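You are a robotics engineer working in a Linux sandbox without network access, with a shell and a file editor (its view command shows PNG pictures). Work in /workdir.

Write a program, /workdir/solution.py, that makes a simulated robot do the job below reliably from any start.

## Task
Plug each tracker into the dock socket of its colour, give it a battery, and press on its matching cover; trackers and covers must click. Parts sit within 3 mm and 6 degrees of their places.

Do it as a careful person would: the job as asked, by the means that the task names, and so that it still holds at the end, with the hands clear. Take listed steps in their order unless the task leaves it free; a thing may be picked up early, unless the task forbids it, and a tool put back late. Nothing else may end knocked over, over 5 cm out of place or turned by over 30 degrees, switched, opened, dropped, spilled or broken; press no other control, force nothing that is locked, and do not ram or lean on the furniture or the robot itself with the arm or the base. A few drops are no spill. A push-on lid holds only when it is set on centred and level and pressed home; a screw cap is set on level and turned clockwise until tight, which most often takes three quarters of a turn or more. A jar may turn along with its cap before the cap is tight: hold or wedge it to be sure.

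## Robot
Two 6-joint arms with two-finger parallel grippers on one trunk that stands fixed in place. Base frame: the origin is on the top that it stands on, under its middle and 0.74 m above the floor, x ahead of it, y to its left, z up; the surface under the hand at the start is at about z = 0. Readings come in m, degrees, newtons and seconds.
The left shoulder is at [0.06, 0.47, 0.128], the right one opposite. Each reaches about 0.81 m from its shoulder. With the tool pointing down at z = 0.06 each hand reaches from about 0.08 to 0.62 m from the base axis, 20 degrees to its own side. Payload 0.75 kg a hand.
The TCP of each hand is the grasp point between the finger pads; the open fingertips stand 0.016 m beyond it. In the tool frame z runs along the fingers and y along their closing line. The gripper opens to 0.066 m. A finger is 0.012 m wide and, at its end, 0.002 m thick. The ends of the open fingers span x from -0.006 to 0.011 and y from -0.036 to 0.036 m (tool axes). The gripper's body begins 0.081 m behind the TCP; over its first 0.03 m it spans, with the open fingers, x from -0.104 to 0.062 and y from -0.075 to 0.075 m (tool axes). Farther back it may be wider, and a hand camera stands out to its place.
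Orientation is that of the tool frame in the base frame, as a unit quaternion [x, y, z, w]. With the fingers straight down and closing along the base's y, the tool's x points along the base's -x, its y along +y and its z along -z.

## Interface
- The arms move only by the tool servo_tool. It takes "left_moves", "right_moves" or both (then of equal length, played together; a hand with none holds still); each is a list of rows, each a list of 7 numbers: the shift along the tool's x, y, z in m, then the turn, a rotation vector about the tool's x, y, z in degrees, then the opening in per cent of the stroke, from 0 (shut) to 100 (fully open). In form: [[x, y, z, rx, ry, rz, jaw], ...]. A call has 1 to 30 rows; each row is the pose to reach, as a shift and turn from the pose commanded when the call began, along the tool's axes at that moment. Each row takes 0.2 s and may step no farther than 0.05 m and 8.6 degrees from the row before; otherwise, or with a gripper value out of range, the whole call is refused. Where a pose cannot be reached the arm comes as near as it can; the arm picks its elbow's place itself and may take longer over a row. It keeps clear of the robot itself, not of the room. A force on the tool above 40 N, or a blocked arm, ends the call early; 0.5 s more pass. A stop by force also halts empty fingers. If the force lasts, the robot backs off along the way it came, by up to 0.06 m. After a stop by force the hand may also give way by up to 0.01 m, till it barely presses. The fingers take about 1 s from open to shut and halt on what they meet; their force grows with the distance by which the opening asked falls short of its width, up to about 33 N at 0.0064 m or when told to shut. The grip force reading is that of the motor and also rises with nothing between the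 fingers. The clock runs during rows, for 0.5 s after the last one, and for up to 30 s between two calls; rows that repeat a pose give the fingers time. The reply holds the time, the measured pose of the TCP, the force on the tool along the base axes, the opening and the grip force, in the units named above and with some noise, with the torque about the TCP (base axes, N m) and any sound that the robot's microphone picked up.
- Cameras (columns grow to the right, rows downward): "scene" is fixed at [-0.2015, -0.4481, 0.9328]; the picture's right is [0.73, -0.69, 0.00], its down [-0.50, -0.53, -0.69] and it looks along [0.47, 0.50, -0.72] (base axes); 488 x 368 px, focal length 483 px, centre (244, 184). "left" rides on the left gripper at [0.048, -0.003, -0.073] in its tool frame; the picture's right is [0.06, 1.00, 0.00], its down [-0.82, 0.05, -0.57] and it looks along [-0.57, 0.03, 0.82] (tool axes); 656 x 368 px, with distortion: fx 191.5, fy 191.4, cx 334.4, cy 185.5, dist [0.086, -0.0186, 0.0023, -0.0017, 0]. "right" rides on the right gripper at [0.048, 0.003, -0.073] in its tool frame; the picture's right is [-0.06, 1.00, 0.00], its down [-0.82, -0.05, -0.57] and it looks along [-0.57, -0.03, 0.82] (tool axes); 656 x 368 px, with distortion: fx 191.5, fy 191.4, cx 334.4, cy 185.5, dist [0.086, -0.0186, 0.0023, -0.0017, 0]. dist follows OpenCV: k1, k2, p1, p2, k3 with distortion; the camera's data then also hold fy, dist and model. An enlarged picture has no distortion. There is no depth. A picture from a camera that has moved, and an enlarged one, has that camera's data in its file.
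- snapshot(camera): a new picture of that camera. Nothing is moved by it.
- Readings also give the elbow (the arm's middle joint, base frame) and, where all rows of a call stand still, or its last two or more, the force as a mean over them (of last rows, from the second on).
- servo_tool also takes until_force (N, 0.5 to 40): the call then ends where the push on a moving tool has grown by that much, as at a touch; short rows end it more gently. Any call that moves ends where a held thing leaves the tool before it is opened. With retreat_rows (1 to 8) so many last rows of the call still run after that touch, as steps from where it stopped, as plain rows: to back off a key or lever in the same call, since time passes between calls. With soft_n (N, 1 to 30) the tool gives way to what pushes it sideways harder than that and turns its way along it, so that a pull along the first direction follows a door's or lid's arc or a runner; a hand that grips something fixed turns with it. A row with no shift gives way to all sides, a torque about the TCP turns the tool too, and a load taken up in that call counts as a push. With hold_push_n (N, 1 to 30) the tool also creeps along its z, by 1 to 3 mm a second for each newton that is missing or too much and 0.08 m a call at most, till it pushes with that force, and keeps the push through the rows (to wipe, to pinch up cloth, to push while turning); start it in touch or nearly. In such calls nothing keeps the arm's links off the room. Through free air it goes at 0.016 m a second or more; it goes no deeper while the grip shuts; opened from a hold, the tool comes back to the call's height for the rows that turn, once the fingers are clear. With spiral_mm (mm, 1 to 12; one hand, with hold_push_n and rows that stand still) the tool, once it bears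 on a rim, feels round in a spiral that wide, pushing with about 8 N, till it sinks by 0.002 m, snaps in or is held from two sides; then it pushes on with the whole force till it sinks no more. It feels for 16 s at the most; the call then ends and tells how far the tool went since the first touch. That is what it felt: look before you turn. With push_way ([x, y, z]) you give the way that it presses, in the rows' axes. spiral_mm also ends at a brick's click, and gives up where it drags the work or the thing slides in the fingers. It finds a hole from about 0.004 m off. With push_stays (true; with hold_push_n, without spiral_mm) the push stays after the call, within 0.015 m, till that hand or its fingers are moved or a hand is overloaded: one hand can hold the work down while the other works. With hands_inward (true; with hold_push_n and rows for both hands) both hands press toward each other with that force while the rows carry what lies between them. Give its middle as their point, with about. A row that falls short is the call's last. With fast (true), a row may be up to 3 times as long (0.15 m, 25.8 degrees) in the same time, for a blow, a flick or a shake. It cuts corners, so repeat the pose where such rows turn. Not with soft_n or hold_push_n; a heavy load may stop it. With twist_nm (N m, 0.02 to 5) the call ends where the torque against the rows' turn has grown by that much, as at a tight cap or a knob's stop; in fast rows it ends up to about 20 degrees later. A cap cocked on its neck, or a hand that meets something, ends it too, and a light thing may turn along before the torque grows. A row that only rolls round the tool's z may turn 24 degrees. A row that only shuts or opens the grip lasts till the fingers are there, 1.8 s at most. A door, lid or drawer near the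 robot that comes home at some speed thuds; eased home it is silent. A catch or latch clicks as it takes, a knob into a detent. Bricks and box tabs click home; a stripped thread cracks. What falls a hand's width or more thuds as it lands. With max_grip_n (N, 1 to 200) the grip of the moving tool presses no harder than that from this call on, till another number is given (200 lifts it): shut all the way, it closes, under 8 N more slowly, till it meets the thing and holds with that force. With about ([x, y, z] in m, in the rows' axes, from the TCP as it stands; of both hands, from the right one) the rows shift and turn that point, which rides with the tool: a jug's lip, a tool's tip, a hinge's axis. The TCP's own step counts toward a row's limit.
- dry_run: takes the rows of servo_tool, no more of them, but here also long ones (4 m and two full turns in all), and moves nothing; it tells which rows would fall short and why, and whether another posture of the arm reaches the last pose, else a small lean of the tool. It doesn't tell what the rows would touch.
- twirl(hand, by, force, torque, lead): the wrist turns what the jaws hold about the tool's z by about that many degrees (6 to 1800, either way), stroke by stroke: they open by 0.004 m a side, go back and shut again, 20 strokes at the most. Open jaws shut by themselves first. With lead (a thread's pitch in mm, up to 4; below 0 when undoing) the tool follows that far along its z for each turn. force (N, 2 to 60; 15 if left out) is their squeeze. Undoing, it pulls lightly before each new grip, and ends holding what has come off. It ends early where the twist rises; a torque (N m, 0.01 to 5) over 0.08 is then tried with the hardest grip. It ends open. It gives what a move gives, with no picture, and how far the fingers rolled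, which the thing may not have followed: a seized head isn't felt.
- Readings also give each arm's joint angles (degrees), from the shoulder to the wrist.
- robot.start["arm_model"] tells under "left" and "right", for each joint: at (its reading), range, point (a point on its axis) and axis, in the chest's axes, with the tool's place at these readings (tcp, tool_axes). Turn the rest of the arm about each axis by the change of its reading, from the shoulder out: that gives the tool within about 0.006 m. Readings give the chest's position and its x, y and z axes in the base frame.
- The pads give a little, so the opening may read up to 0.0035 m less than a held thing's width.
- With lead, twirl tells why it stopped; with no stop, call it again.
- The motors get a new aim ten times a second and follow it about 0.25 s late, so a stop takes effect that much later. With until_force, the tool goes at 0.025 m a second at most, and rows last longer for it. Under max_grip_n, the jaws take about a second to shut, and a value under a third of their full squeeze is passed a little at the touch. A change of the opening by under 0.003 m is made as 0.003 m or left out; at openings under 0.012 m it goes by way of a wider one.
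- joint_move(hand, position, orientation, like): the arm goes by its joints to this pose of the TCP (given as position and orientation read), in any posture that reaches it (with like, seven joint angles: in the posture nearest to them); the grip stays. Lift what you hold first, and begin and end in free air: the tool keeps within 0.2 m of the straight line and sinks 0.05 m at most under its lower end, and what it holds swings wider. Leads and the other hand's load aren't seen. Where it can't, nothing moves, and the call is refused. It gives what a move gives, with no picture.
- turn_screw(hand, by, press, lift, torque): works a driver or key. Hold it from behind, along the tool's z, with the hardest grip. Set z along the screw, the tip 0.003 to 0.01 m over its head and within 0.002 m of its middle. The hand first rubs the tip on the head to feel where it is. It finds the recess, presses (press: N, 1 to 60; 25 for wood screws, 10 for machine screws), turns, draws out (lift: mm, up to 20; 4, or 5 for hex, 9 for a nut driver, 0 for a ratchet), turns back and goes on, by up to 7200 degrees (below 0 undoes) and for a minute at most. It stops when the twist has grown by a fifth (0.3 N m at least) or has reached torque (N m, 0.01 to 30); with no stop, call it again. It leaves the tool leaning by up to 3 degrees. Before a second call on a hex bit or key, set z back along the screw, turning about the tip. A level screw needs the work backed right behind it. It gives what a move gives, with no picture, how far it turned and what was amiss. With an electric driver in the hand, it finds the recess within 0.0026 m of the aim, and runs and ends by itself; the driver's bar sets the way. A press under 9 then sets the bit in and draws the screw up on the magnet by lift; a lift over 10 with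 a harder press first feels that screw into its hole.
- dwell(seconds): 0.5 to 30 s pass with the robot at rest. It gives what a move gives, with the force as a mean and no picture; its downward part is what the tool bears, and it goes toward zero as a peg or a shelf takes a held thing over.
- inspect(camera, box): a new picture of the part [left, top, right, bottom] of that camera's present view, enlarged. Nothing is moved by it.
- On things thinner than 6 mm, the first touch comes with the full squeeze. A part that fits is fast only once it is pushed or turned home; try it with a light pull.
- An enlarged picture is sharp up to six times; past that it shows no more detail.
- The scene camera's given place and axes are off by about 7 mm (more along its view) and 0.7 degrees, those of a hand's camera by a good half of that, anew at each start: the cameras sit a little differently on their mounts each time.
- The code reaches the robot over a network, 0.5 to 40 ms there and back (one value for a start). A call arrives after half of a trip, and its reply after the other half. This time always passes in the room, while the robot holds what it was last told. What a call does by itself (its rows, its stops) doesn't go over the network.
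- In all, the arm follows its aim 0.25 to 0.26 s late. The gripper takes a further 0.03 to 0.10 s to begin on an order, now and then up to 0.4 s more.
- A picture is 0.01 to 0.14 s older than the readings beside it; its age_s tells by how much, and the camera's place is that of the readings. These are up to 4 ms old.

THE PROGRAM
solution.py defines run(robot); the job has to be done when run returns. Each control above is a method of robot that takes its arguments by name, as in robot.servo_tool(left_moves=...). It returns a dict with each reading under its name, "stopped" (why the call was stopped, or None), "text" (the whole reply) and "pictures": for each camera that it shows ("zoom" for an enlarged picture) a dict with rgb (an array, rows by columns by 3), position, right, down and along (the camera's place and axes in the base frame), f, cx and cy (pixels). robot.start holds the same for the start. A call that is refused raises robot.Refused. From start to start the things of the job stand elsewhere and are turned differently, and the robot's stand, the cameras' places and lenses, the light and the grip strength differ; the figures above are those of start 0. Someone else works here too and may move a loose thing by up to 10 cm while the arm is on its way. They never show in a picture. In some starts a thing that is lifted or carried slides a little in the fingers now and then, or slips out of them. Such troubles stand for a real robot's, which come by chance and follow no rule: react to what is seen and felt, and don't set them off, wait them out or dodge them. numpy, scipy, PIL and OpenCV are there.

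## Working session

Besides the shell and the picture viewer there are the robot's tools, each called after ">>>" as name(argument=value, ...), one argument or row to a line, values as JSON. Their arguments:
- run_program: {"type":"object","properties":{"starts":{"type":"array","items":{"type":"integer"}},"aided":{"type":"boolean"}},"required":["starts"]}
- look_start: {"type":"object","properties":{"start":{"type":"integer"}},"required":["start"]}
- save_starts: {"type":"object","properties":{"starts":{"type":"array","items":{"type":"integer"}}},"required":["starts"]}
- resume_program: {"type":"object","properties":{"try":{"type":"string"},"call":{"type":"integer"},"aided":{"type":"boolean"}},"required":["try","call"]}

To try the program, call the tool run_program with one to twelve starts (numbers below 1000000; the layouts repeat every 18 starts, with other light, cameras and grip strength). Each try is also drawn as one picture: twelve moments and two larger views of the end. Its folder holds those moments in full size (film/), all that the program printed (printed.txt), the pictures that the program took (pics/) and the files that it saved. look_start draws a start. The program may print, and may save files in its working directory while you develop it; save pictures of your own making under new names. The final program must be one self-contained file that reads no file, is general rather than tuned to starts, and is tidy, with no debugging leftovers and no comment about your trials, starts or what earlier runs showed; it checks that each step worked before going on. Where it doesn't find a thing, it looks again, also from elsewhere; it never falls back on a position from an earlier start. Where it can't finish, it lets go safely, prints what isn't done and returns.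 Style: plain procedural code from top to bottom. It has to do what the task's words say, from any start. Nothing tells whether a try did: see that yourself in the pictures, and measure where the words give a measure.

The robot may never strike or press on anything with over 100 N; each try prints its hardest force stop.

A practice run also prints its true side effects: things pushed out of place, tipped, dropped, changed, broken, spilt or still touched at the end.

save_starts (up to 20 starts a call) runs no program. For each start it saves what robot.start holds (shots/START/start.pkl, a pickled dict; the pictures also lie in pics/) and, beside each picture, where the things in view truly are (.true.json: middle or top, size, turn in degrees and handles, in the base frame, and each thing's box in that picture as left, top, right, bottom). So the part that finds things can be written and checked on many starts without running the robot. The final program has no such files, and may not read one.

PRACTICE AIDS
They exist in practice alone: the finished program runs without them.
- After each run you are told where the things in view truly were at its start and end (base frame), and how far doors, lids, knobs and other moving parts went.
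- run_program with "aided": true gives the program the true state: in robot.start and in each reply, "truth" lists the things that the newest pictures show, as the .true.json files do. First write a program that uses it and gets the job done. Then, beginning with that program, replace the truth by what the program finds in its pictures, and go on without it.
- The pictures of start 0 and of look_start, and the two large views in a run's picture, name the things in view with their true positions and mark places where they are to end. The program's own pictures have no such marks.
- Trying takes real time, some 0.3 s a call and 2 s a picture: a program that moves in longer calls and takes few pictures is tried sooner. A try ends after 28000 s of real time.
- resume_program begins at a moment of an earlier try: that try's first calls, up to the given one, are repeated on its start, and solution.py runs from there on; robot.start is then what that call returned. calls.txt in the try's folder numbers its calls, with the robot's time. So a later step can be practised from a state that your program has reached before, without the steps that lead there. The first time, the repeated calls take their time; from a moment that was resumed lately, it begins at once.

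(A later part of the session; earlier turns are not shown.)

```bash
cd /workdir && cat src/d_kin.py src/e_arm.py src/f_dock.py
```

```text
# ---------------------------------------------------------------- kinematics

def learn_arm(robot, hand):
    """Takes the arm's measures from the robot's own description."""
    model = robot.start["arm_model"][hand]
    points = np.array(model["point"])
    upper = points[3] - points[1]
    heading = np.radians(model["at"][0]) * model["axis"][0][2]
    outward = upper[0] * np.cos(heading) + upper[1] * np.sin(heading)
    read = pose(robot.start[hand + "_position"], Rotation.from_quat(robot.start[hand + "_orientation"]).as_matrix())
    camera = inverse(read) @ view_of(robot.start["pictures"][hand])["T"]
    return {"sign": model["axis"][0][2], "shoulder": points[1] + robot.start["chest position"],
            "upper": length(upper), "bend": np.degrees(np.arctan2(outward, upper[2])) - model["at"][1],
            "fore": length(points[5] - points[3]), "hand": length(np.array(model["tcp"]) - points[5]),
            "range": np.array(model["range"])[[0, 1, 3, 4, 5, 6]], "lens": robot.start["pictures"][hand],
            "camera": camera, "mount": camera, "offsets": np.zeros(6), "base": np.eye(4),
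            "tint": np.ones(3), "aim": read, "jaw": 100.0, "held": None,
            "lag": np.array([[-0.1, 0.2, 0.1, -0.2, -0.3, -0.2], [0.2, 2.4, 0.7, 0.3, 0.45, 0.2]])}


def axis_turns(axis, degrees):
    c, s = np.cos(np.radians(degrees)), np.sin(np.radians(degrees))
    R = np.zeros(np.shape(degrees) + (3, 3))
    i, j = (axis + 1) % 3, (axis + 2) % 3
    R[..., axis, axis] = 1
    R[..., i, i], R[..., i, j], R[..., j, i], R[..., j, j] = c, -s, s, c
    return R


def forward(hand, q):
    """Tool poses of joint angles (degrees); takes stacks as well."""
    arm, q = ARMS[hand], np.asarray(q, float)
    waist = axis_turns(2, arm["sign"] * q[..., 0])
    upper = waist @ axis_turns(1, q[..., 1] + arm["bend"])
    fore = waist @ axis_turns(1, q[..., 1] + q[..., 2])
    R = fore @ axis_turns(2, arm["sign"] * q[..., 3]) @ axis_turns(1, q[..., 4]) @ axis_turns(2, arm["sign"] * q[..., 5])
    T = np.zeros(q.shape[:-1] + (4, 4))
    T[..., :3, :3], T[..., 3, 3] = R, 1
    T[..., :3, 3] = arm["shoulder"] + arm["upper"] * upper[..., 2] + arm["fore"] * fore[..., 2] + arm["hand"] * R[..., 2]
    return T


def joints(hand, T):
    """Joint angles of tool poses, elbow up; out of reach, the arm is stretched."""
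    arm = ARMS[hand]
    wrist = T[..., :3, 3] - arm["hand"] * T[..., :3, 2] - arm["shoulder"]
    out, up = np.hypot(wrist[..., 0], wrist[..., 1]), wrist[..., 2]
    span, a, b = np.hypot(out, up), arm["upper"], arm["fore"]
    waist = np.degrees(np.arctan2(wrist[..., 1], wrist[..., 0]))
    upper = np.arctan2(out, up) - np.arccos(np.clip((a * a + span * span - b * b) / (2 * a * span), -1, 1))
    fore = np.degrees(np.arctan2(out - a * np.sin(upper), up - a * np.cos(upper)))
    M = np.swapaxes(axis_turns(2, waist) @ axis_turns(1, fore), -1, -2) @ T[..., :3, :3]
    shoulder = np.degrees(upper) - arm["bend"]
    return np.stack([arm["sign"] * waist, shoulder, fore - shoulder,
                     arm["sign"] * np.degrees(np.arctan2(M[..., 1, 2], M[..., 0, 2])),
                     np.degrees(np.arccos(np.clip(M[..., 2, 2], -1, 1))),
                     arm["sign"] * np.degrees(np.arctan2(M[..., 2, 1], -M[..., 2, 0]))], -1)


def placed(hand, q):
    """Where the tool really is at these joint readings."""
    return ARMS[hand]["base"] @ forward(hand, q + ARMS[hand]["offsets"])


def posture(hand, T):
    """The joint readings at which the tool really has this pose."""
    return joints(hand, inverse(ARMS[hand]["base"]) @ T) - ARMS[hand]["offsets"]


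# ---------------------------------------------------------------- moving and looking

DEAD_BAND = np.array([0.06, 0.2, 0.25, 0.2, 0.25, 0.25])


def note(reply):
    """Keeps the readings of a reply and counts the clicks heard."""
    for hand, arm in ARMS.items():
        arm["read"] = pose(reply[hand + "_position"], Rotation.from_quat(reply[hand + "_orientation"]).as_matrix())
        arm["width"], arm["force"] = reply[hand + "_width"], np.array(reply[hand + "_force"])
        if arm["held"]:
            arm["held"]["T"] = tool(hand) @ arm["held"]["grip"]
    WORLD["clicks"] += sum("snap" in line or "click" in line for line in reply["text"].splitlines() if line.startswith("heard"))
    return reply


def angles(hand):
    return joints(hand, ARMS[hand]["read"])


def tool(hand):
    return placed(hand, angles(hand))


def rows_to(hand, poses):
    arm = ARMS[hand]
    steps = [inverse(arm["aim"]) @ T for T in poses]
    return [[float(x) for x in (*D[:3, 3], *turn_of(D), arm["jaw"])] for D in steps]


def play(robot, hand, poses, **options):
    """Sends commanded poses, one a row; ends at the first stop."""
    arm = ARMS[hand]
    for first in range(0, len(poses), 20):
        some = poses[first:first + 20]
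        reply = note(robot.servo_tool(**{hand + "_moves": rows_to(hand, some)}, **options))
        arm["aim"] = arm["read"] if reply["stopped"] else some[-1]
        if reply["stopped"]:
            break
    return reply


def joint_path(hand, a, b, stride=0.04):
    """Joint angles from a to b, close enough together to be rows."""
    dense = forward(hand, np.linspace(a, b, 21))
    way = np.linalg.norm(np.diff(dense[:, :3, 3], axis=0), axis=1).max() * 20
    roll = np.degrees(Rotation.from_matrix(np.swapaxes(dense[:-1, :3, :3], 1, 2) @ dense[1:, :3, :3]).magnitude()).max() * 20
    return np.linspace(a, b, 1 + int(np.ceil(max(way / stride, roll / 8.0, 1))))[1:]


def straight_path(A, B, stride):
    way, roll = apart(A, B)
    count = int(np.ceil(max(way / stride, roll / 8.0, 1)))
    return [between(A, B, k / count) for k in range(1, count + 1)]


def command(robot, hand, path, rest=1, **options):
    """Follows joint angles; each joint is asked for as much more as it lags in its direction."""
    arm = ARMS[hand]
    asked, before = joints(hand, arm["aim"]), angles(hand)
    start, poses = before, [arm["aim"]]
    for q in path:
        moves = np.abs(q - before) > DEAD_BAND
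        asked = np.where(moves, q - np.where(q > before, arm["lag"][0], arm["lag"][1]), asked)
        before = np.where(moves, q, before)
        poses += straight_path(poses[-1], forward(hand, asked), 0.049)
    reply = play(robot, hand, poses[1:] + poses[-1:] * rest, **options)
    if not reply["stopped"]:
        lag, moved = joints(hand, arm["read"]) - asked, angles(hand) - start
        last = path[-1] - (path[-2] if len(path) > 1 else start)
        for k, sign in enumerate((1, -1)):
            shown = (sign * last > DEAD_BAND) & ((sign * moved > 0.15) | (sign * (lag - arm["lag"][k]) < 0))
            arm["lag"][k] += np.where(shown, 0.6 * np.clip(lag - arm["lag"][k], -1.5, 1.5), 0)
    return reply


def glide(robot, hand, goal, stride=0.02, **options):
    """Moves the tool in a straight line."""
    return command(robot, hand, posture(hand, np.array(straight_path(tool(hand), goal, stride))), **options)


def nudge(robot, hand, shift, twist=(0, 0, 0), bob=0.0, stride=0.004):
    """Adds a small move to the command; with a bob the tool arrives from above, so that friction acts as it did before."""
    arm, here = ARMS[hand], tool(hand)
    ends = forward(hand, posture(hand, np.array([here, shifted(here, shift)])))[:, :3, 3]
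    goal = pose(arm["aim"][:3, 3] + ends[1] - ends[0], turn(twist) @ arm["aim"][:3, :3])
    top = shifted(goal, UP * bob)
    poses = straight_path(arm["aim"], top, 0.02) + straight_path(top, goal, 0.006) if bob else straight_path(arm["aim"], goal, stride)
    return play(robot, hand, poses + [goal])


def settle(robot, hand, goal, spot, within):
    """Corrects the command until this point of the tool frame is where the goal has it."""
    for _ in range(7):
        here = tool(hand)
        twist = turn_of(goal[:3, :3] @ here[:3, :3].T)
        twist *= length(twist) > 0.8
        miss = apply(goal, spot) - apply(pose(here[:3, 3], turn(twist) @ here[:3, :3]), spot)
        log("    settle", (miss * 1000).round(1), twist.round(1))  #D
        if length(miss[:2]) < within and abs(miss[2]) < 0.0016 and length(twist) < 1.3:
            return True
        miss[2] = max(miss[2], 0.8 * miss[2] - 0.0006)
        if nudge(robot, hand, miss, twist, bob=0.016)["stopped"]:
            break
    return False


def lower(robot, hand, depth):
    """Lowers the tool in small steps until it rests on something or has gone this deep."""
    floor = tool(hand)[2, 3] - depth
    for _ in range(30):
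        before = tool(hand)[2, 3]
        stopped = nudge(robot, hand, -UP * 0.003)["stopped"]
        log("    lower", round((before - tool(hand)[2, 3]) * 1000, 1), round((tool(hand)[2, 3] - floor) * 1000, 1), ARMS[hand]["force"], WORLD["clicks"])  #D
        if stopped or before - tool(hand)[2, 3] < 0.0007 or tool(hand)[2, 3] < floor:
            break


def press(robot, hand, give, limit, step=0.004):
    """Pushes down ever harder until something clicks, gives way too far or the force is at its limit, then eases off."""
    arm = ARMS[hand]
    aim, read, clicks = arm["aim"], arm["read"], WORLD["clicks"]
    for _ in range(int(0.07 / step)):
        stopped = nudge(robot, hand, -UP * step, stride=step / 2)["stopped"]
        log("    press", err(arm["read"], read).round(1), arm["force"], WORLD["clicks"], stopped)  #D
        if stopped:
            return
        if WORLD["clicks"] > clicks or read[2, 3] - arm["read"][2, 3] > give or length(arm["force"]) > limit:
            break
    eased = shifted(aim, arm["read"][:3, 3] - read[:3, 3] + UP * 0.005)
    play(robot, hand, straight_path(arm["aim"], eased, 0.01) + [eased])


def grip(robot, hand, width, **options):
    arm = ARMS[hand]
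    arm["jaw"] = float(np.clip(100 * width / 0.066, 0, 100))
    return play(robot, hand, [arm["aim"]] * 2, **options)


def frame_for(picture, camera, points, margin):
    """The box of a camera's picture that holds these points."""
    rows, columns = picture["rgb"].shape[:2]
    if points is None:
        return [0, 0, columns, rows]
    p = apply(inverse(camera), points)
    flat = np.clip(p[:, :2] / np.maximum(p[:, 2:], 0.01), -1.8, 1.8)
    square = np.minimum((flat ** 2).sum(1, keepdims=True), 3.5)
    k1, k2 = picture.get("dist", (0, 0))[:2]
    pixels = flat * (1 + k1 * square + k2 * square ** 2) * picture["f"] + [picture["cx"], picture["cy"]]
    half = np.maximum(np.ptp(pixels, axis=0) / 2 + margin * picture["f"] / max(p[:, 2].mean(), 0.05), 25)
    half = np.minimum(np.maximum(half, half[::-1] * [1.0, 0.5]), [columns / 2, rows / 2])
    middle = np.clip((pixels.min(0) + pixels.max(0)) / 2, half, [columns, rows] - half)
    return [int(x) for x in (*(middle - half), *(middle + half))]


def look(robot, hand, points=None, margin=0.015):
    """An undistorted picture of a hand's camera, enlarged round these points."""
    arm = ARMS[hand]
    box = frame_for(arm["lens"], tool(hand) @ arm["mount"], points, margin)
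    view = view_of(robot.inspect(camera=hand, box=box)["pictures"]["zoom"], arm["tint"])
    view["joints"] = joints(hand, view["T"] @ inverse(arm["camera"]))
    view["tool"] = placed(hand, view["joints"])
    view["T"] = view["tool"] @ arm["mount"]
    view["fingers"] = [(view["tool"], finger_solids(arm["width"], margin=0.8))]
    keep(view, hand)  #D
    return view


# ---------------------------------------------------------------- the dock and the calibration

def patches(view, paint, hidden=None):
    """Outlines of the patches of one paint in a picture."""
    mask = likeness(view["rgb"], paint) > 0.5
    if hidden is not None:
        mask &= ~hidden
    outlines = cv2.findContours(mask.astype(np.uint8), cv2.RETR_EXTERNAL, cv2.CHAIN_APPROX_NONE)[0]
    return [outline[:, 0] for outline in outlines if len(outline) > 12]


def find_dock(view):
    """Three coloured frames in a row give the dock's pose and the places of its sockets."""
    middles = []
    for colour in COLOURS:
        boxes = [cv2.minAreaRect(on_level(view, outline, DOCK_TOP)[:, :2].astype(np.float32))
                 for outline in patches(view, colour)]
        middles.append([middle for middle, size, _ in boxes if 0.035 < min(size) and 0.05 < max(size) < 0.095])
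    best, found = 0.02, None
    for three in itertools.product(*middles):
        three = np.array(three)
        centre = three.mean(0)
        axis = np.linalg.svd(three - centre)[2][0]
        axis *= np.sign(axis[0] * centre[1] - axis[1] * centre[0])
        places = (np.argsort(np.argsort(three @ axis)) - 1) * SOCKET_PITCH
        miss = length(centre + places[:, None] * axis - three)
        if miss < best:
            heading = np.degrees(np.arctan2(axis[1], axis[0]))
            best, found = miss, (pose([*centre, DOCK_TOP], turn([0, 0, heading])), dict(zip(COLOURS, places)))
    return found


def measure_mount(robot, hand):
    """Finds how the camera sits on the hand from where it sees the fingertips."""
    arm = ARMS[hand]
    view = look(robot, hand, apply(tool(hand), [(0, -0.05, 0.02), (0, 0.05, 0.02), (0, 0, -0.02)]), 0.008)
    view["fingers"] = []
    tries = [fit(view, view["tool"], finger_solids(arm["width"], "dark"), reach=0.006, slack=(0.005, 0.3),
                 start=view["tool"] @ pose([x, y, 0])) for x, y in ((0, 0), (0.005, 0), (-0.005, 0), (0, 0.004), (0, -0.004))]
    T, agree, count = max(tries, key=lambda t: t[1] * t[2])
    return (inverse(T) @ view["T"], agree) if count > 60 else (arm["mount"], 0.0)


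def sight_dock(view):
    """The corners of the frames and their pixels, where the dock can be fitted to this picture."""
    solids = dock_solids(WORLD["sockets"])
    starts = [WORLD["dock"]] + [found[0] for found in [find_dock(view)] if found]
    T, agree, count = max((fit(view, start, solids, reach=0.012, slack=(0.03, 6.0)) for start in starts),
                          key=lambda t: t[1] * t[2])
    if agree < 0.6 or count < 120:
        return None
    corners = np.vstack([s["corners"][4:] for s in solids[1::2]])
    pixels = project(view, apply(T, corners))
    free = inside(view, pixels) & (first_hit(view["fingers"], view["T"][:3, 3], rays_of(view, pixels))[0] < 0)
    return corners[free], pixels[free]


def calibrate(sightings, mounts):
    """Finds the errors of each arm's stand, joints and camera that put the dock in one place in all pictures."""
    def unpack(x):
        dock = pose(WORLD["dock"][:3, 3] + [x[0] * MM, x[1] * MM, 0], turn([0, 0, x[2]]) @ WORLD["dock"][:3, :3])
        for hand, p in zip(HANDS, x[3:].reshape(2, -1)):
            arm = ARMS[hand]
            arm["offsets"], arm["mount"] = p[:6], pose(p[6:9] * MM, turn(p[9:12])) @ mounts[hand]
            arm["base"] = pose(arm["shoulder"] + p[12:15] * MM, turn([*p[15:], 0])) @ pose(-arm["shoulder"])
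        return dock

    def misses(x):
        dock = unpack(x)
        out = [x / spread]
        for hand, view, corners, pixels in sightings:
            camera = placed(hand, view["joints"]) @ ARMS[hand]["mount"]
            out.append((project({**view, "T": camera}, apply(dock, corners)) - pixels).ravel() / view["f"] / 0.002)
        return np.concatenate(out)

    spread = np.array([30, 30, 6] + [2, 2, 2, 3, 3, 2, 0.6, 0.4, 0.8, 0.3, 0.3, 0.3, 4, 4, 2, 0.4, 0.4] * 2, float)
    result = least_squares(misses, np.zeros(len(spread)), max_nfev=8)
    WORLD["dock"] = unpack(result.x)
    return float(np.sqrt(np.mean(result.fun[len(spread):] ** 2)))


def aimed(point, distance, lean, towards, roll):
    """A tool pose that points at a place from a distance, leaning towards a compass direction."""
    R = turn([0, 0, towards]) @ turn([0, lean, 0]) @ turn([0, 0, roll - towards]) @ turn([0, 180, 0])
    return pose(np.asarray(point) - distance * R[:, 2], R)


def bearing(hand, point):
    """The compass direction from a place to the hand's shoulder."""
    way = ARMS[hand]["shoulder"] - point
    return float(np.degrees(np.arctan2(way[1], way[0])))


def dock_views(hand):
    """Tool poses that show the dock from near and far, with the wrist turned many ways."""
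    centre = WORLD["dock"][:3, 3]
    home, side = bearing(hand, centre), np.sign(ARMS[hand]["shoulder"][1])
    views = [aimed(centre, distance, lean, home + side * aside, 180 + home + side * roll)
             for distance, lean, aside, roll in ((0.19, 30, 10, 45), (0.15, 22, 20, 135), (0.24, 45, 25, -30), (0.15, 20, 10, -120))]
    return views + [aimed(centre + [-0.02, 0.24 * side, 0.11], 0, 40, 90 * side, -85 * side),
                    aimed(centre + [0.08, 0.33 * side, 0.14], 0, 0, 0, -100 * side)]
```

```bash
cd /workdir && cat src/g_find.py src/h_plan.py
```

```text
# ---------------------------------------------------------------- finding things

def fixtures():
    return [(WORLD["dock"], dock_solids(WORLD["sockets"]))] + [(prop["T"], prop["solids"]) for prop in WORLD["props"]]


def bodies(without=None):
    """Everything that is known to be there, as poses and solids."""
    return fixtures() + [(part["T"], solids_of(part)) for part in WORLD["parts"] + WORLD["fitted"] if part is not without]


def expected(view, things, rays):
    """The paints that these things show along the rays, and how far away they are."""
    things = list(things) + view["fingers"]
    which, _, depth = first_hit(things, view["T"][:3, 3], rays)
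    return np.array([s["paint"] for _, solids in things for s in solids] + ["table"])[which], depth


def on_table(points):
    return (points[..., 0] > -0.02) & (points[..., 0] < 0.7) & (np.abs(points[..., 1]) < 0.6)


def measure_tint(view):
    """The gains that take a camera's colour cast out, judged by the table."""
    rgb = view["rgb"][::4, ::4].reshape(-1, 3) + 6.0
    rgb = rgb[(likeness(rgb - 6.0, "table") > 0.2) & (rgb[:, 1] > 70)]
    if len(rgb) < 500:
        return np.ones(3)
    return np.exp(np.clip(np.median(np.log(rgb[:, 1:2] / rgb), axis=0) - [0.18, 0, 0.145], -0.12, 0.12))


def find_props(views):
    """Finds the leaflet and the holders as pale patches where no picture shows the table."""
    cell = 0.004
    xs, ys = np.arange(0.0, 0.76, cell), np.arange(-0.62, 0.62, cell)
    cells = np.stack(np.meshgrid(xs, ys, [0.0], indexing="ij"), -1)[:, :, 0]
    table, pale = np.zeros((2, len(xs), len(ys)), np.float32)
    for view in views:
        pixels, rays = project(view, cells), (cells - view["T"][:3, 3]).reshape(-1, 3)
        seen = (expected(view, fixtures()[:1], rays)[0] == "table") & (-rays[:, 2] > 0.45 * np.linalg.norm(rays, axis=1))
        seen = seen.reshape(table.shape) & inside(view, pixels, 2)
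        rgb = colours_at(view, pixels)
        table, pale = np.maximum(table, seen * likeness(rgb, "table")), np.maximum(pale, seen * likeness(rgb, "grey"))
    props = []
    for solids in prop_solids():
        half = solids[0]["corners"].max(0)[:2]
        span = np.arange(-int(length(half) / cell) - 5, int(length(half) / cell) + 6) * cell
        window, best = np.stack(np.meshgrid(span, span, indexing="ij"), -1), (0.7, None)
        for yaw in range(-180, 0, 3):
            beyond = (np.abs(window @ turn([0, 0, yaw])[:2, :2]) - half).max(-1)
            body, ring = (beyond < 0).astype(np.float32), ((beyond > 0) & (beyond < 0.02)).astype(np.float32)
            score = cv2.filter2D(pale * (1 - table) - 2 * table, -1, body / body.sum(), borderType=cv2.BORDER_CONSTANT)
            score += cv2.filter2D(table, -1, ring / ring.sum(), borderType=cv2.BORDER_CONSTANT)
            if score.max() > best[0]:
                best = score.max(), pose(cells.reshape(-1, 3)[score.argmax()], turn([0, 0, yaw]))
        if best[1] is not None:
            slack = ((0.01, 0.01, 0.0002), (0.05, 0.05, 3.0))
            fits = [fit(view, best[1], solids, fixtures()[:1], 0.01, slack) for view in views]
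            T, agree, count = max(fits, key=lambda f: f[1] ** 2 * f[2])
            props.append({"T": T if agree > 0.4 else best[1], "solids": solids})
            log("prop", T[:2, 3].round(3), turn_of(T)[2].round(), round(best[0], 2), round(agree, 2), count)  #D
            pale[(np.abs(apply(inverse(best[1]), cells)[..., :2]) < half + 0.01).all(-1)] = 0
    return props


def strangers(view):
    """Places and colours of coloured patches that nothing known explains."""
    found, eye = [], view["T"][:3, 3]
    screens = [(prop["T"], prop["solids"]) for prop in WORLD["props"] if prop["solids"][0]["corners"][:, 2].max() > 0.1]
    screens += [(arm["held"]["T"], [block(32, 21, -18, 38, "hidden")]) for arm in ARMS.values() if arm["held"]]
    for colour in COLOURS + ("yellow",):
        pixels = np.argwhere(likeness(view["rgb"], colour) > 0.5)[:, ::-1]
        ground = on_level(view, pixels, 0.02)
        pixels, ground = pixels[on_table(ground)], ground[on_table(ground)]
        for shift in np.array([(0, 0, 0), (1, 0, 1), (-1, 0, 1), (0, 1, -1), (0, -1, -1)]) * 0.004:
            fresh = ~np.isin(expected(view, bodies(), ground + shift - eye)[0], (colour, "hidden", "slot"))
            fresh &= first_hit(screens, eye, ground + shift - eye)[0] < 0
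            pixels, ground = pixels[fresh], ground[fresh]
        mask = np.zeros(view["rgb"].shape[:2], np.uint8)
        mask[pixels[:, 1], pixels[:, 0]] = 1
        _, _, stats, middles = cv2.connectedComponentsWithStats(mask)
        for area, middle in zip(stats[1:, cv2.CC_STAT_AREA], middles[1:]):
            ray = rays_of(view, middle)
            depth = min(first_hit(fixtures(), eye, ray[None])[2][0], -eye[2] / ray[2])
            if area > 6 and area * (depth / view["f"]) ** 2 > (0.006 if colour == "yellow" else 0.011) ** 2:
                found.append((eye + ray * (depth + 0.02 / ray[2]), colour))
    return found


def evidence(view, point, colour, cell, without):
    """Rays round a point, and for each of a part's paints how much better it fits there than what is known."""
    eye = view["T"][:3, 3]
    distance = length(point - eye)
    axes = swing(UP, (point - eye) / distance)
    steps = np.arange(-round(0.06 / cell), round(0.06 / cell) + 1) * cell / distance
    rays = np.stack(np.meshgrid(steps, steps, [1.0]), -1)[:, :, 0] @ axes.T
    pixels = project(view, eye + rays)
    rgb = colours_at(view, pixels)
    paints, depth = (x.reshape(rays.shape[:2]) for x in expected(view, bodies(without), rays.reshape(-1, 3)))
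    seen = inside(view, pixels) & (depth > distance - 0.012) & (paints != "hidden")
    shows = {paint: likeness(rgb, paint) for paint in (colour, "dark", "light", "shell")}
    known = 1 - shows[colour] - likeness(rgb, "plain")
    shows["slot"], shows["shell"] = shows["dark"] + shows[colour], shows["shell"] * (1 - 0.15 * known)
    for paint in set(paints.ravel()) - {"table", "hidden"}:
        known = np.where(paints == paint, shows.get(paint, likeness(rgb, "plain" if paint == "grey" else paint)), known)
    gains = {paint: ((shown * (4 if paint == "light" else 1) - known) * seen).astype(np.float32) for paint, shown in shows.items()}
    gains["shell"] = np.minimum(gains["shell"], 0.3)
    return {"eye": eye, "rays": rays, "seen": seen, "shows": shows, "gains": gains}


def drawn(T, solids, eye, rays):
    which = first_hit([(T, solids)], eye, rays.reshape(-1, 3))[0]
    return np.array([s["paint"] for s in solids] + [""])[which].reshape(rays.shape[:2])


def weigh(view, part, guess, found, others, **options):
    """Fits a part to a picture; tells how much it explains there and whether that can be trusted."""
    solids = solids_of(part)
    T, agree, _ = fit(view, guess, solids, others, **options)
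    paints = drawn(T, solids, found["eye"], found["rays"])
    masks = {paint: (paints == paint) & found["seen"] for paint in found["gains"]}
    area = max(sum(mask.sum() for mask in masks.values()), 1)
    gain = sum(found["gains"][paint][mask].sum() for paint, mask in masks.items())
    right = sum(found["shows"][paint][mask].sum() for paint, mask in masks.items()) / area
    return {"kind": part["kind"], "colour": part["colour"], "T": T, "merit": gain * (1 + 0.2 * agree), "agree": agree,
            "right": right, "visible": area / max((paints != "").sum(), 1), "sound": gain > 0.1 * area and right > 0.75 and agree > 0.4}


def rest_poses(coarse, point, colour):
    """The best matches among all the ways in which a part of this colour can rest near a point."""
    rays, eye, matches = coarse["rays"][12:-12, 12:-12], coarse["eye"], []
    level = max(point[2] + 0.1 - first_hit(fixtures(), point + UP * 0.1, -UP[None])[2][0], 0.0)
    for kind in ("battery",) if colour == "yellow" else ("tracker", "cover"):
        for up in [(0, 0, 1), (0, 0, -1), (0, 1, 0), (1, 0, 0)] + [(0, -1, 0), (-1, 0, 0)] * (kind == "tracker"):
            lying, turns = resting(kind, up), []
            height = level + middle_of({"kind": kind, "colour": colour, "T": lying})[2] - eye[2]
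            place = (point - eye) * height / (point - eye)[2]
            for yaw in range(0, 180 if kind != "tracker" and up[2] else 360, 15):
                T = pose([*(eye + place)[:2], level], turn([0, 0, yaw])) @ lying
                paints = drawn(T, part_solids(kind, colour), eye, rays)
                score = sum(cv2.matchTemplate(gain, (paints == paint).astype(np.float32), cv2.TM_CCORR)
                            for paint, gain in coarse["gains"].items() if (paints == paint).any())
                ray = coarse["rays"][tuple(np.add(np.unravel_index(score.argmax(), score.shape), len(rays) // 2))]
                turns.append((score.max(), {"kind": kind, "colour": colour, "T": shifted(T, ray * height / ray[2] - place)}))
            matches += sorted(turns, key=lambda match: -match[0])[:2]
    return [part for _, part in sorted(matches, key=lambda match: -match[0])[:7]]


def recognise(view, point, colour, known=None):
    """The part that best explains the picture round a point, or None; a known part there is kept in case of doubt."""
    coarse, fine = (evidence(view, point, colour, cell, known) for cell in (0.002, 0.001))
    others, guesses = bodies(known), rest_poses(coarse, point, colour) + ([known] if known else [])
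    found = [weigh(view, guess, guess["T"], fine, others, reach=0.005, slack=((0.02, 0.02, 0.002), (0.5, 0.5, 15.0))) for guess in guesses]
    for part in found:
        if known and part["kind"] == known["kind"]:
            if part["kind"] != "tracker" and apart(part["T"] @ spin(z=180), known["T"])[1] < 90:
                part["T"] = part["T"] @ spin(z=180)
            part["merit"] *= 1.06 if apart(part["T"], known["T"])[1] < 30 else 1.0
    best = max(found, key=lambda part: part["merit"])
    log("  recognise", brief(best), [round(p["merit"]) for p in found], err(best["T"], known["T"]).round(1) if known else "")  #D
    mark(view, best, others)  #D
    return best if best["sound"] and best["visible"] > 0.6 else None


# ---------------------------------------------------------------- keeping clear

def box_round(T, corners, margin=0.0):
    low, high = np.min(corners, axis=0), np.max(corners, axis=0)
    return T @ pose((low + high) / 2), (high - low) / 2 + margin


def obstacles(without=None):
    """Boxes round everything on the table, and the bounds of the work space."""
    boxes = [box_round(np.eye(4), [(-0.3, -0.06, 0), (0.055, 0.06, 0.6)]),
             box_round(np.eye(4), [(0.71, -1, 0), (1, 1, 1)]), box_round(np.eye(4), [(-0.4, -1, 0), (-0.16, 1, 1)]),
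             box_round(np.eye(4), [(-1, 0.67, 0), (1, 1, 1)]), box_round(np.eye(4), [(-1, -1, 0), (1, -0.67, 1)])]
    if WORLD["dock"] is not None:
        boxes += [box_round(WORLD["dock"], [(-0.135, -0.05, -DOCK_TOP), (0.135, 0.05, 0)]),
                  box_round(WORLD["dock"], [(-0.158, -0.012, -DOCK_TOP), (0.158, 0.012, 0.006 - DOCK_TOP)])]
    for arm in ARMS.values():
        boxes += [box_round(pose(arm["shoulder"] * [1, 1, 0], turn([0, 0, a])), [(-0.1, -0.042, 0), (0.1, 0.042, 0.03)]) for a in (0, 45, 90, 135)]
        boxes.append(box_round(pose(arm["shoulder"] * [1, 1, 0]), [(-0.065, -0.065, 0), (0.065, 0.065, 0.17)]))
    for prop in WORLD["props"]:
        corners = prop["solids"][0]["corners"]
        low, top = corners[corners[:, 1].argmin()], corners[corners[:, 2].argmax()]
        if top[2] < 0.1:
            boxes.append(box_round(prop["T"], corners))
        else:
            face = prop["T"] @ pose(low * [0, 1, 0], swing(UP, (top - low) * [0, 1, 1]))
            boxes.append(box_round(face, [(low[0], 0, 0), (-low[0], 0.05, length((top - low)[1:]))], 0.004))
            boxes.append(box_round(prop["T"], corners * [1, 1, 0] + UP * 0.003))
    for part in WORLD["parts"] + WORLD["fitted"]:
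        if part is not without:
            boxes.append(box_round(part["T"], corners_of(part)))
    return boxes


def distance_to(boxes, points, radii=0.0):
    """The gap between balls and the nearest box."""
    gap = np.full(points.shape[:-1], 0.1)
    flat = points.reshape(-1, 3)
    low, high = flat.min(0) - 0.12, flat.max(0) + 0.12
    for T, half in boxes:
        span = np.abs(T[:3, :3]) @ half
        if (T[:3, 3] + span > low).all() and (T[:3, 3] - span < high).all():
            outside = np.abs((points - T[:3, 3]) @ T[:3, :3]) - half
            gap = np.minimum(gap, np.linalg.norm(np.maximum(outside, 0), axis=-1) + np.minimum(outside.max(-1), 0) - radii)
    return gap


def grid(low, high, step):
    axes = [np.linspace(a, b, 1 + int(np.ceil((b - a) / step))) for a, b in zip(low, high)]
    return np.stack(np.meshgrid(*axes), -1).reshape(-1, len(axes))


@functools.lru_cache
def hand_balls(width):
    """Balls (x, y, z, radius) that fill the hand, in the tool frame."""
    balls = []
    for finger in finger_solids(width)[::2]:
        tip, root = finger["corners"][:4], finger["corners"][4:]
        for share in (0, 0.12, 0.26, 0.42, 0.6, 0.8, 1):
            ring = tip + share * (root - tip)
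            balls += [(*p, 0) for p in (*ring, ring[2:].mean(0))]
    body = [((-26, -69, -105), (24, 69, -75)), ((-98, -17, -130), (-44, 17, -87)), ((42, -15, -104), (56, 15, -77))]
    body += [((-16, y - 10, -55), (14, y + 10, -55)) for y in (-width / MM / 2 - 20, width / MM / 2 + 20)]
    for low, high in body:
        balls += [(*p * MM, 0.012) for p in grid(low, high, 22)]
    return np.array(balls + [(0, 0, z, 0.045) for z in (-0.14, -0.17, -0.2)])


def clearance(hand, postures, width, boxes, held=None):
    """For each posture, how far the hand, the forearm and a held part stay from the boxes, and from the table."""
    arm, T = ARMS[hand], placed(hand, postures)
    balls = hand_balls(round(width, 3))
    wrist = len(balls) - 1
    if held is not None:
        corners = corners_of(held)
        points = apply(held["grip"], grid(corners.min(0), corners.max(0), 0.02))
        balls = np.vstack([balls, np.column_stack([points, np.zeros(len(points))])])
    points = balls[:, :3] @ np.swapaxes(T[:, :3, :3], 1, 2) + T[:, None, :3, 3]
    fore = (axis_turns(2, arm["sign"] * postures[:, 0]) @ axis_turns(1, postures[:, 1] + postures[:, 2]))[:, None, :, 2]
    points = np.concatenate([points, points[:, wrist, None] - fore * np.linspace(0.05, 0.3, 6)[:, None]], axis=1)
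    radii = np.concatenate([balls[:, 3], np.full(6, 0.04)])
    return distance_to(boxes, points, radii).min(1), (points[..., 2] - radii).min(1)


def strain(hand, q, margin=4.0):
    """The cost of postures: none in the middle of the joints' ranges, infinite at their ends."""
    low, high = ARMS[hand]["range"].T
    low = np.maximum(low, [-50, -50, 20, -110, 12, -175])
    high = np.minimum(high, [125, 70, 165, 110, 126, 175])
    room = np.minimum(q - low, high - q) / [2, 1, 1.5, 2, 1, 1]
    return np.where(room.min(-1) > margin, (np.maximum(14 - room, 0) ** 2).sum(-1) / 100, np.inf)


def tucked(q):
    return np.array([q[0], -26, 118, 0, 88, q[5]])


def route(hand, goal):
    """Joint angles through which the arm gets to the goal clear of everything, or None."""
    arm, start = ARMS[hand], angles(hand)
    boxes = obstacles(arm["held"])

    def gaps(*stops):
        dense = np.vstack([stops[0]] + [joint_path(hand, a, b, 0.02) for a, b in zip(stops, stops[1:])])
        return np.minimum(*clearance(hand, dense, max(arm["width"], arm["jaw"] * 0.00066), boxes, arm["held"]))

    def exits(q):
        raised = [q + [0, -a, b, 0, a - b, 0] for a, b in ((6, 0), (12, 0), (20, 8), (30, 22))]
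        raised = [np.minimum(p, ARMS[hand]["range"][:, 1] - 5) for p in raised]
        least = min(gaps(q)[0] - 0.003, 0.02)
        return [[]] + [stops for stops in [[p] for p in raised] + [[raised[1], tucked(q)]] if gaps(q, *stops).min() > least]

    pairs = [(out, back) for out in exits(start) for back in exits(goal)]
    pairs.sort(key=lambda pair: sum(start[1] - q[1] for q in pair[0]) + sum(goal[1] - q[1] for q in pair[1]) + 100 * (max(map(len, pair)) > 1))
    for need in (0.035, 0.02, 0.008):
        for out, back in pairs:
            gap = gaps(([start] + out)[-1], ([goal] + back)[-1])
            if gap.min() > need or len(gap) < 4 and gap.min() > min(gap[0], gap[-1]) - 0.003:
                return out + back[::-1] + [goal]
    return None


def travel(robot, hand, goal):
    """Takes the arm to these joint angles; tells whether it got there."""
    stops = route(hand, goal)
    if stops is None:
        log("  NO ROUTE", hand, angles(hand).round(), goal.round())  #D
        return False
    path = []
    for a, b in zip([angles(hand)] + stops, stops):
        path += list(joint_path(hand, a, b)) + [b]
    return not command(robot, hand, path[:-1], rest=2)["stopped"]


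# ---------------------------------------------------------------- planning the moves of a part

TIP = np.array([0.0033, 0.0, 0.016])
HOVER = 0.05


@functools.lru_cache
def grasps_of(kind):
    """Tool poses in a part's frame, each with the part's width between the fingers and a fee for a poor hold."""
    corners, body = corners_of({"kind": kind, "colour": None}), part_solids(kind, None)[0]["corners"]
    found = []
    for closing, side, quarter, angle in itertools.product(range(3), (1, -1), range(4), (-40, -30, -20, -10, 0, 10, 20, 30, 40, 45)):
        y = side * np.eye(3)[closing]
        z = turn(y * (90 * quarter + angle)) @ np.eye(3)[closing - 1]
        R = np.column_stack([np.cross(y, z), y, z])
        middle = body.mean(0)
        middle[closing] = (corners[:, closing].min() + corners[:, closing].max()) / 2
        skin = (np.ptp(body, axis=0) / 2 / np.maximum(np.abs(z), 1e-6)).min()
        depth = min(skin + 0.004, 0.018)
        if kind == "battery":
            depth = 0.011 if z[2] < -0.85 else min(skin + 0.0025 * np.cos(np.radians(2 * angle)), 0.018)
        for deep, fee in [(depth, 0.0)] + [(0.008, 1.0)] * bool(abs(angle) <= 20 and depth > 0.01):
            tip = middle + z * (deep - skin)
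            found.append((pose(tip - R @ TIP, R), np.ptp(corners[:, closing]), fee + (0.0, 0.2, 0.8)[closing]))
    return [np.array(column) for column in zip(*found)]


def best_opening(hand, T, width, boxes):
    """The opening with which the fingers go down to this pose best, and their clearance."""
    column = posture(hand, np.array([shifted(T, UP * z) for z in (0, 0.4 * HOVER, HOVER)]))
    for spare in (0.016, 0.011, 0.007):
        gap = clearance(hand, column, min(width + spare, 0.066), boxes)[0].min()
        if gap > 0.003:
            break
    return min(width + spare, 0.066), gap - (0.016 - spare) / 4


def free_spots(boxes):
    """Well spread places on the table with room round them."""
    points = grid((0.12, -0.42, 0.01), (0.5, 0.42, 0.01), 0.02)
    room = np.minimum(distance_to(boxes, points), 0.085)
    spots = []
    for k in np.argsort(np.abs(points[:, 1]) * 0.01 - room):
        if room[k] > 0.042 and all(length(points[k, :2] - p[:2]) > 0.05 for p, _ in spots):
            spots.append((points[k] * [1, 1, 0], (0.085 - room[k]) * 15))
    return spots


def plan(part, goals, holder=None, direct=True):
    """The cheapest way for a part to one of its goals, by way of places on the table if need be.

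    Gives the cost and the first move: the hand, the grasp, its width, where the part goes and the goal's number.
    With a holder, the part is in that hand already.
    """
    boxes = obstacles(part)
    grasps, widths, holds = grasps_of(part["kind"])
    in_hand = len(grasps)
    if holder:
        grasps = np.concatenate([grasps, [inverse(part["grip"])]])
        widths, holds = np.append(widths, part["width"]), np.append(holds, 0)
    ups = {(0, 0, 1), up_axis(part["T"])} | ({(0, 1, 0)} if up_axis(part["T"]) == (0, 0, -1) else set())
    places, fees = list(goals) + [part["T"]], [0.0] * (len(goals) + 1)
    for (point, fee), up in itertools.product(free_spots(boxes), ups):
        lying = resting(part["kind"], up)
        places += [pose(point, turn([0, 0, yaw])) @ lying for yaw in range(0, 360, 30)]
        fees += [2.5 + fee] * 12
    places, fees, start = np.array(places), np.array(fees), len(goals)

    lean = np.degrees(np.arccos(np.clip(-places[:, 2, :3] @ grasps[:, :3, 2].T, -1, 1)))
    askew = np.abs(places[:, 2, :3] @ grasps[:, :3, 1].T)
    usable = (lean < 56) & (askew < 0.45)
    usable[:start] &= lean[:start] < np.where(np.arange(len(grasps)) == in_hand, 33, 25)
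    price = (lean / 45) ** 2 + holds
    price[:start] += (lean[:start] / 14) ** 2 + (2.0 if part["kind"] == "battery" else 0.3) * np.abs(grasps[:, 1, 1])
    cost = np.full((len(places), 2, len(grasps)), np.inf)
    balls = hand_balls(0.066)
    for g in np.flatnonzero(usable.any(0)):
        lowest = (places[:, 2, :3] @ apply(grasps[g], balls[:, :3]).T - balls[:, 3]).min(1) + places[:, 2, 3]
        usable[:, g] &= lowest > 0.001
        price[:, g] += np.maximum(0.006 - lowest, 0) * 100
    i, g = np.nonzero(usable)
    for h, hand in enumerate(HANDS):
        low = places[i] @ grasps[g]
        high = pose(UP * HOVER) @ low
        margin = np.where(g == in_hand, 0.5, 4.0)
        cost[i, h, g] = price[i, g] + np.maximum(*(strain(hand, posture(hand, T), margin) for T in (low, high)))
    for hand, grasp in part.get("failed", []):
        cost[start, HANDS.index(hand)] += 3.0 * (np.abs(grasps - grasp).max((1, 2)) < 0.4)
    if holder:
        cost[start], cost[:, 1 - HANDS.index(holder), in_hand] = np.inf, np.inf
        cost[start, HANDS.index(holder), in_hand] = 0
        cost[:start, :, in_hand] *= 0.4 if direct else np.inf
    checked = ~np.isfinite(cost) | (cost == 0)

    for _ in range(400):
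        value = np.where(np.arange(len(places)) < start, 0.0, np.inf)
        for _ in range(4):
            onward = cost + (value + fees)[:, None, None]
            onward[start] = np.inf
            through = cost + onward.min(0)
            value[start:] = through.reshape(len(places), -1).min(1)[start:]
        if not np.isfinite(value[start]):
            return None
        steps, here = [], start
        while here >= start and len(steps) < 8:
            h, g = np.unravel_index(through[here].argmin(), through[here].shape)
            steps += [(here, h, g), (int(onward[:, h, g].argmin()), h, g)]
            here = steps[-1][0]
        fresh = [step for step in steps if not checked[step]]
        if not fresh:
            target, h, g = steps[1]
            return {"cost": value[start], "hand": HANDS[h], "grasp": grasps[g], "width": widths[g],
                    "target": places[target], "goal": target if target < start else None, "steps": steps}
        for i, h, g in fresh:
            gap = best_opening(HANDS[h], places[i] @ grasps[g], widths[g], boxes)[1]
            gap += 0.007 if g == in_hand and i < start else 0.0
            cost[i, h, g] += np.inf if gap < (-0.005 if i == start else 0.002) else (max(0.0, 0.014 - gap) / 0.008) ** 2
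            checked[i, h, g] = True
    return None
```

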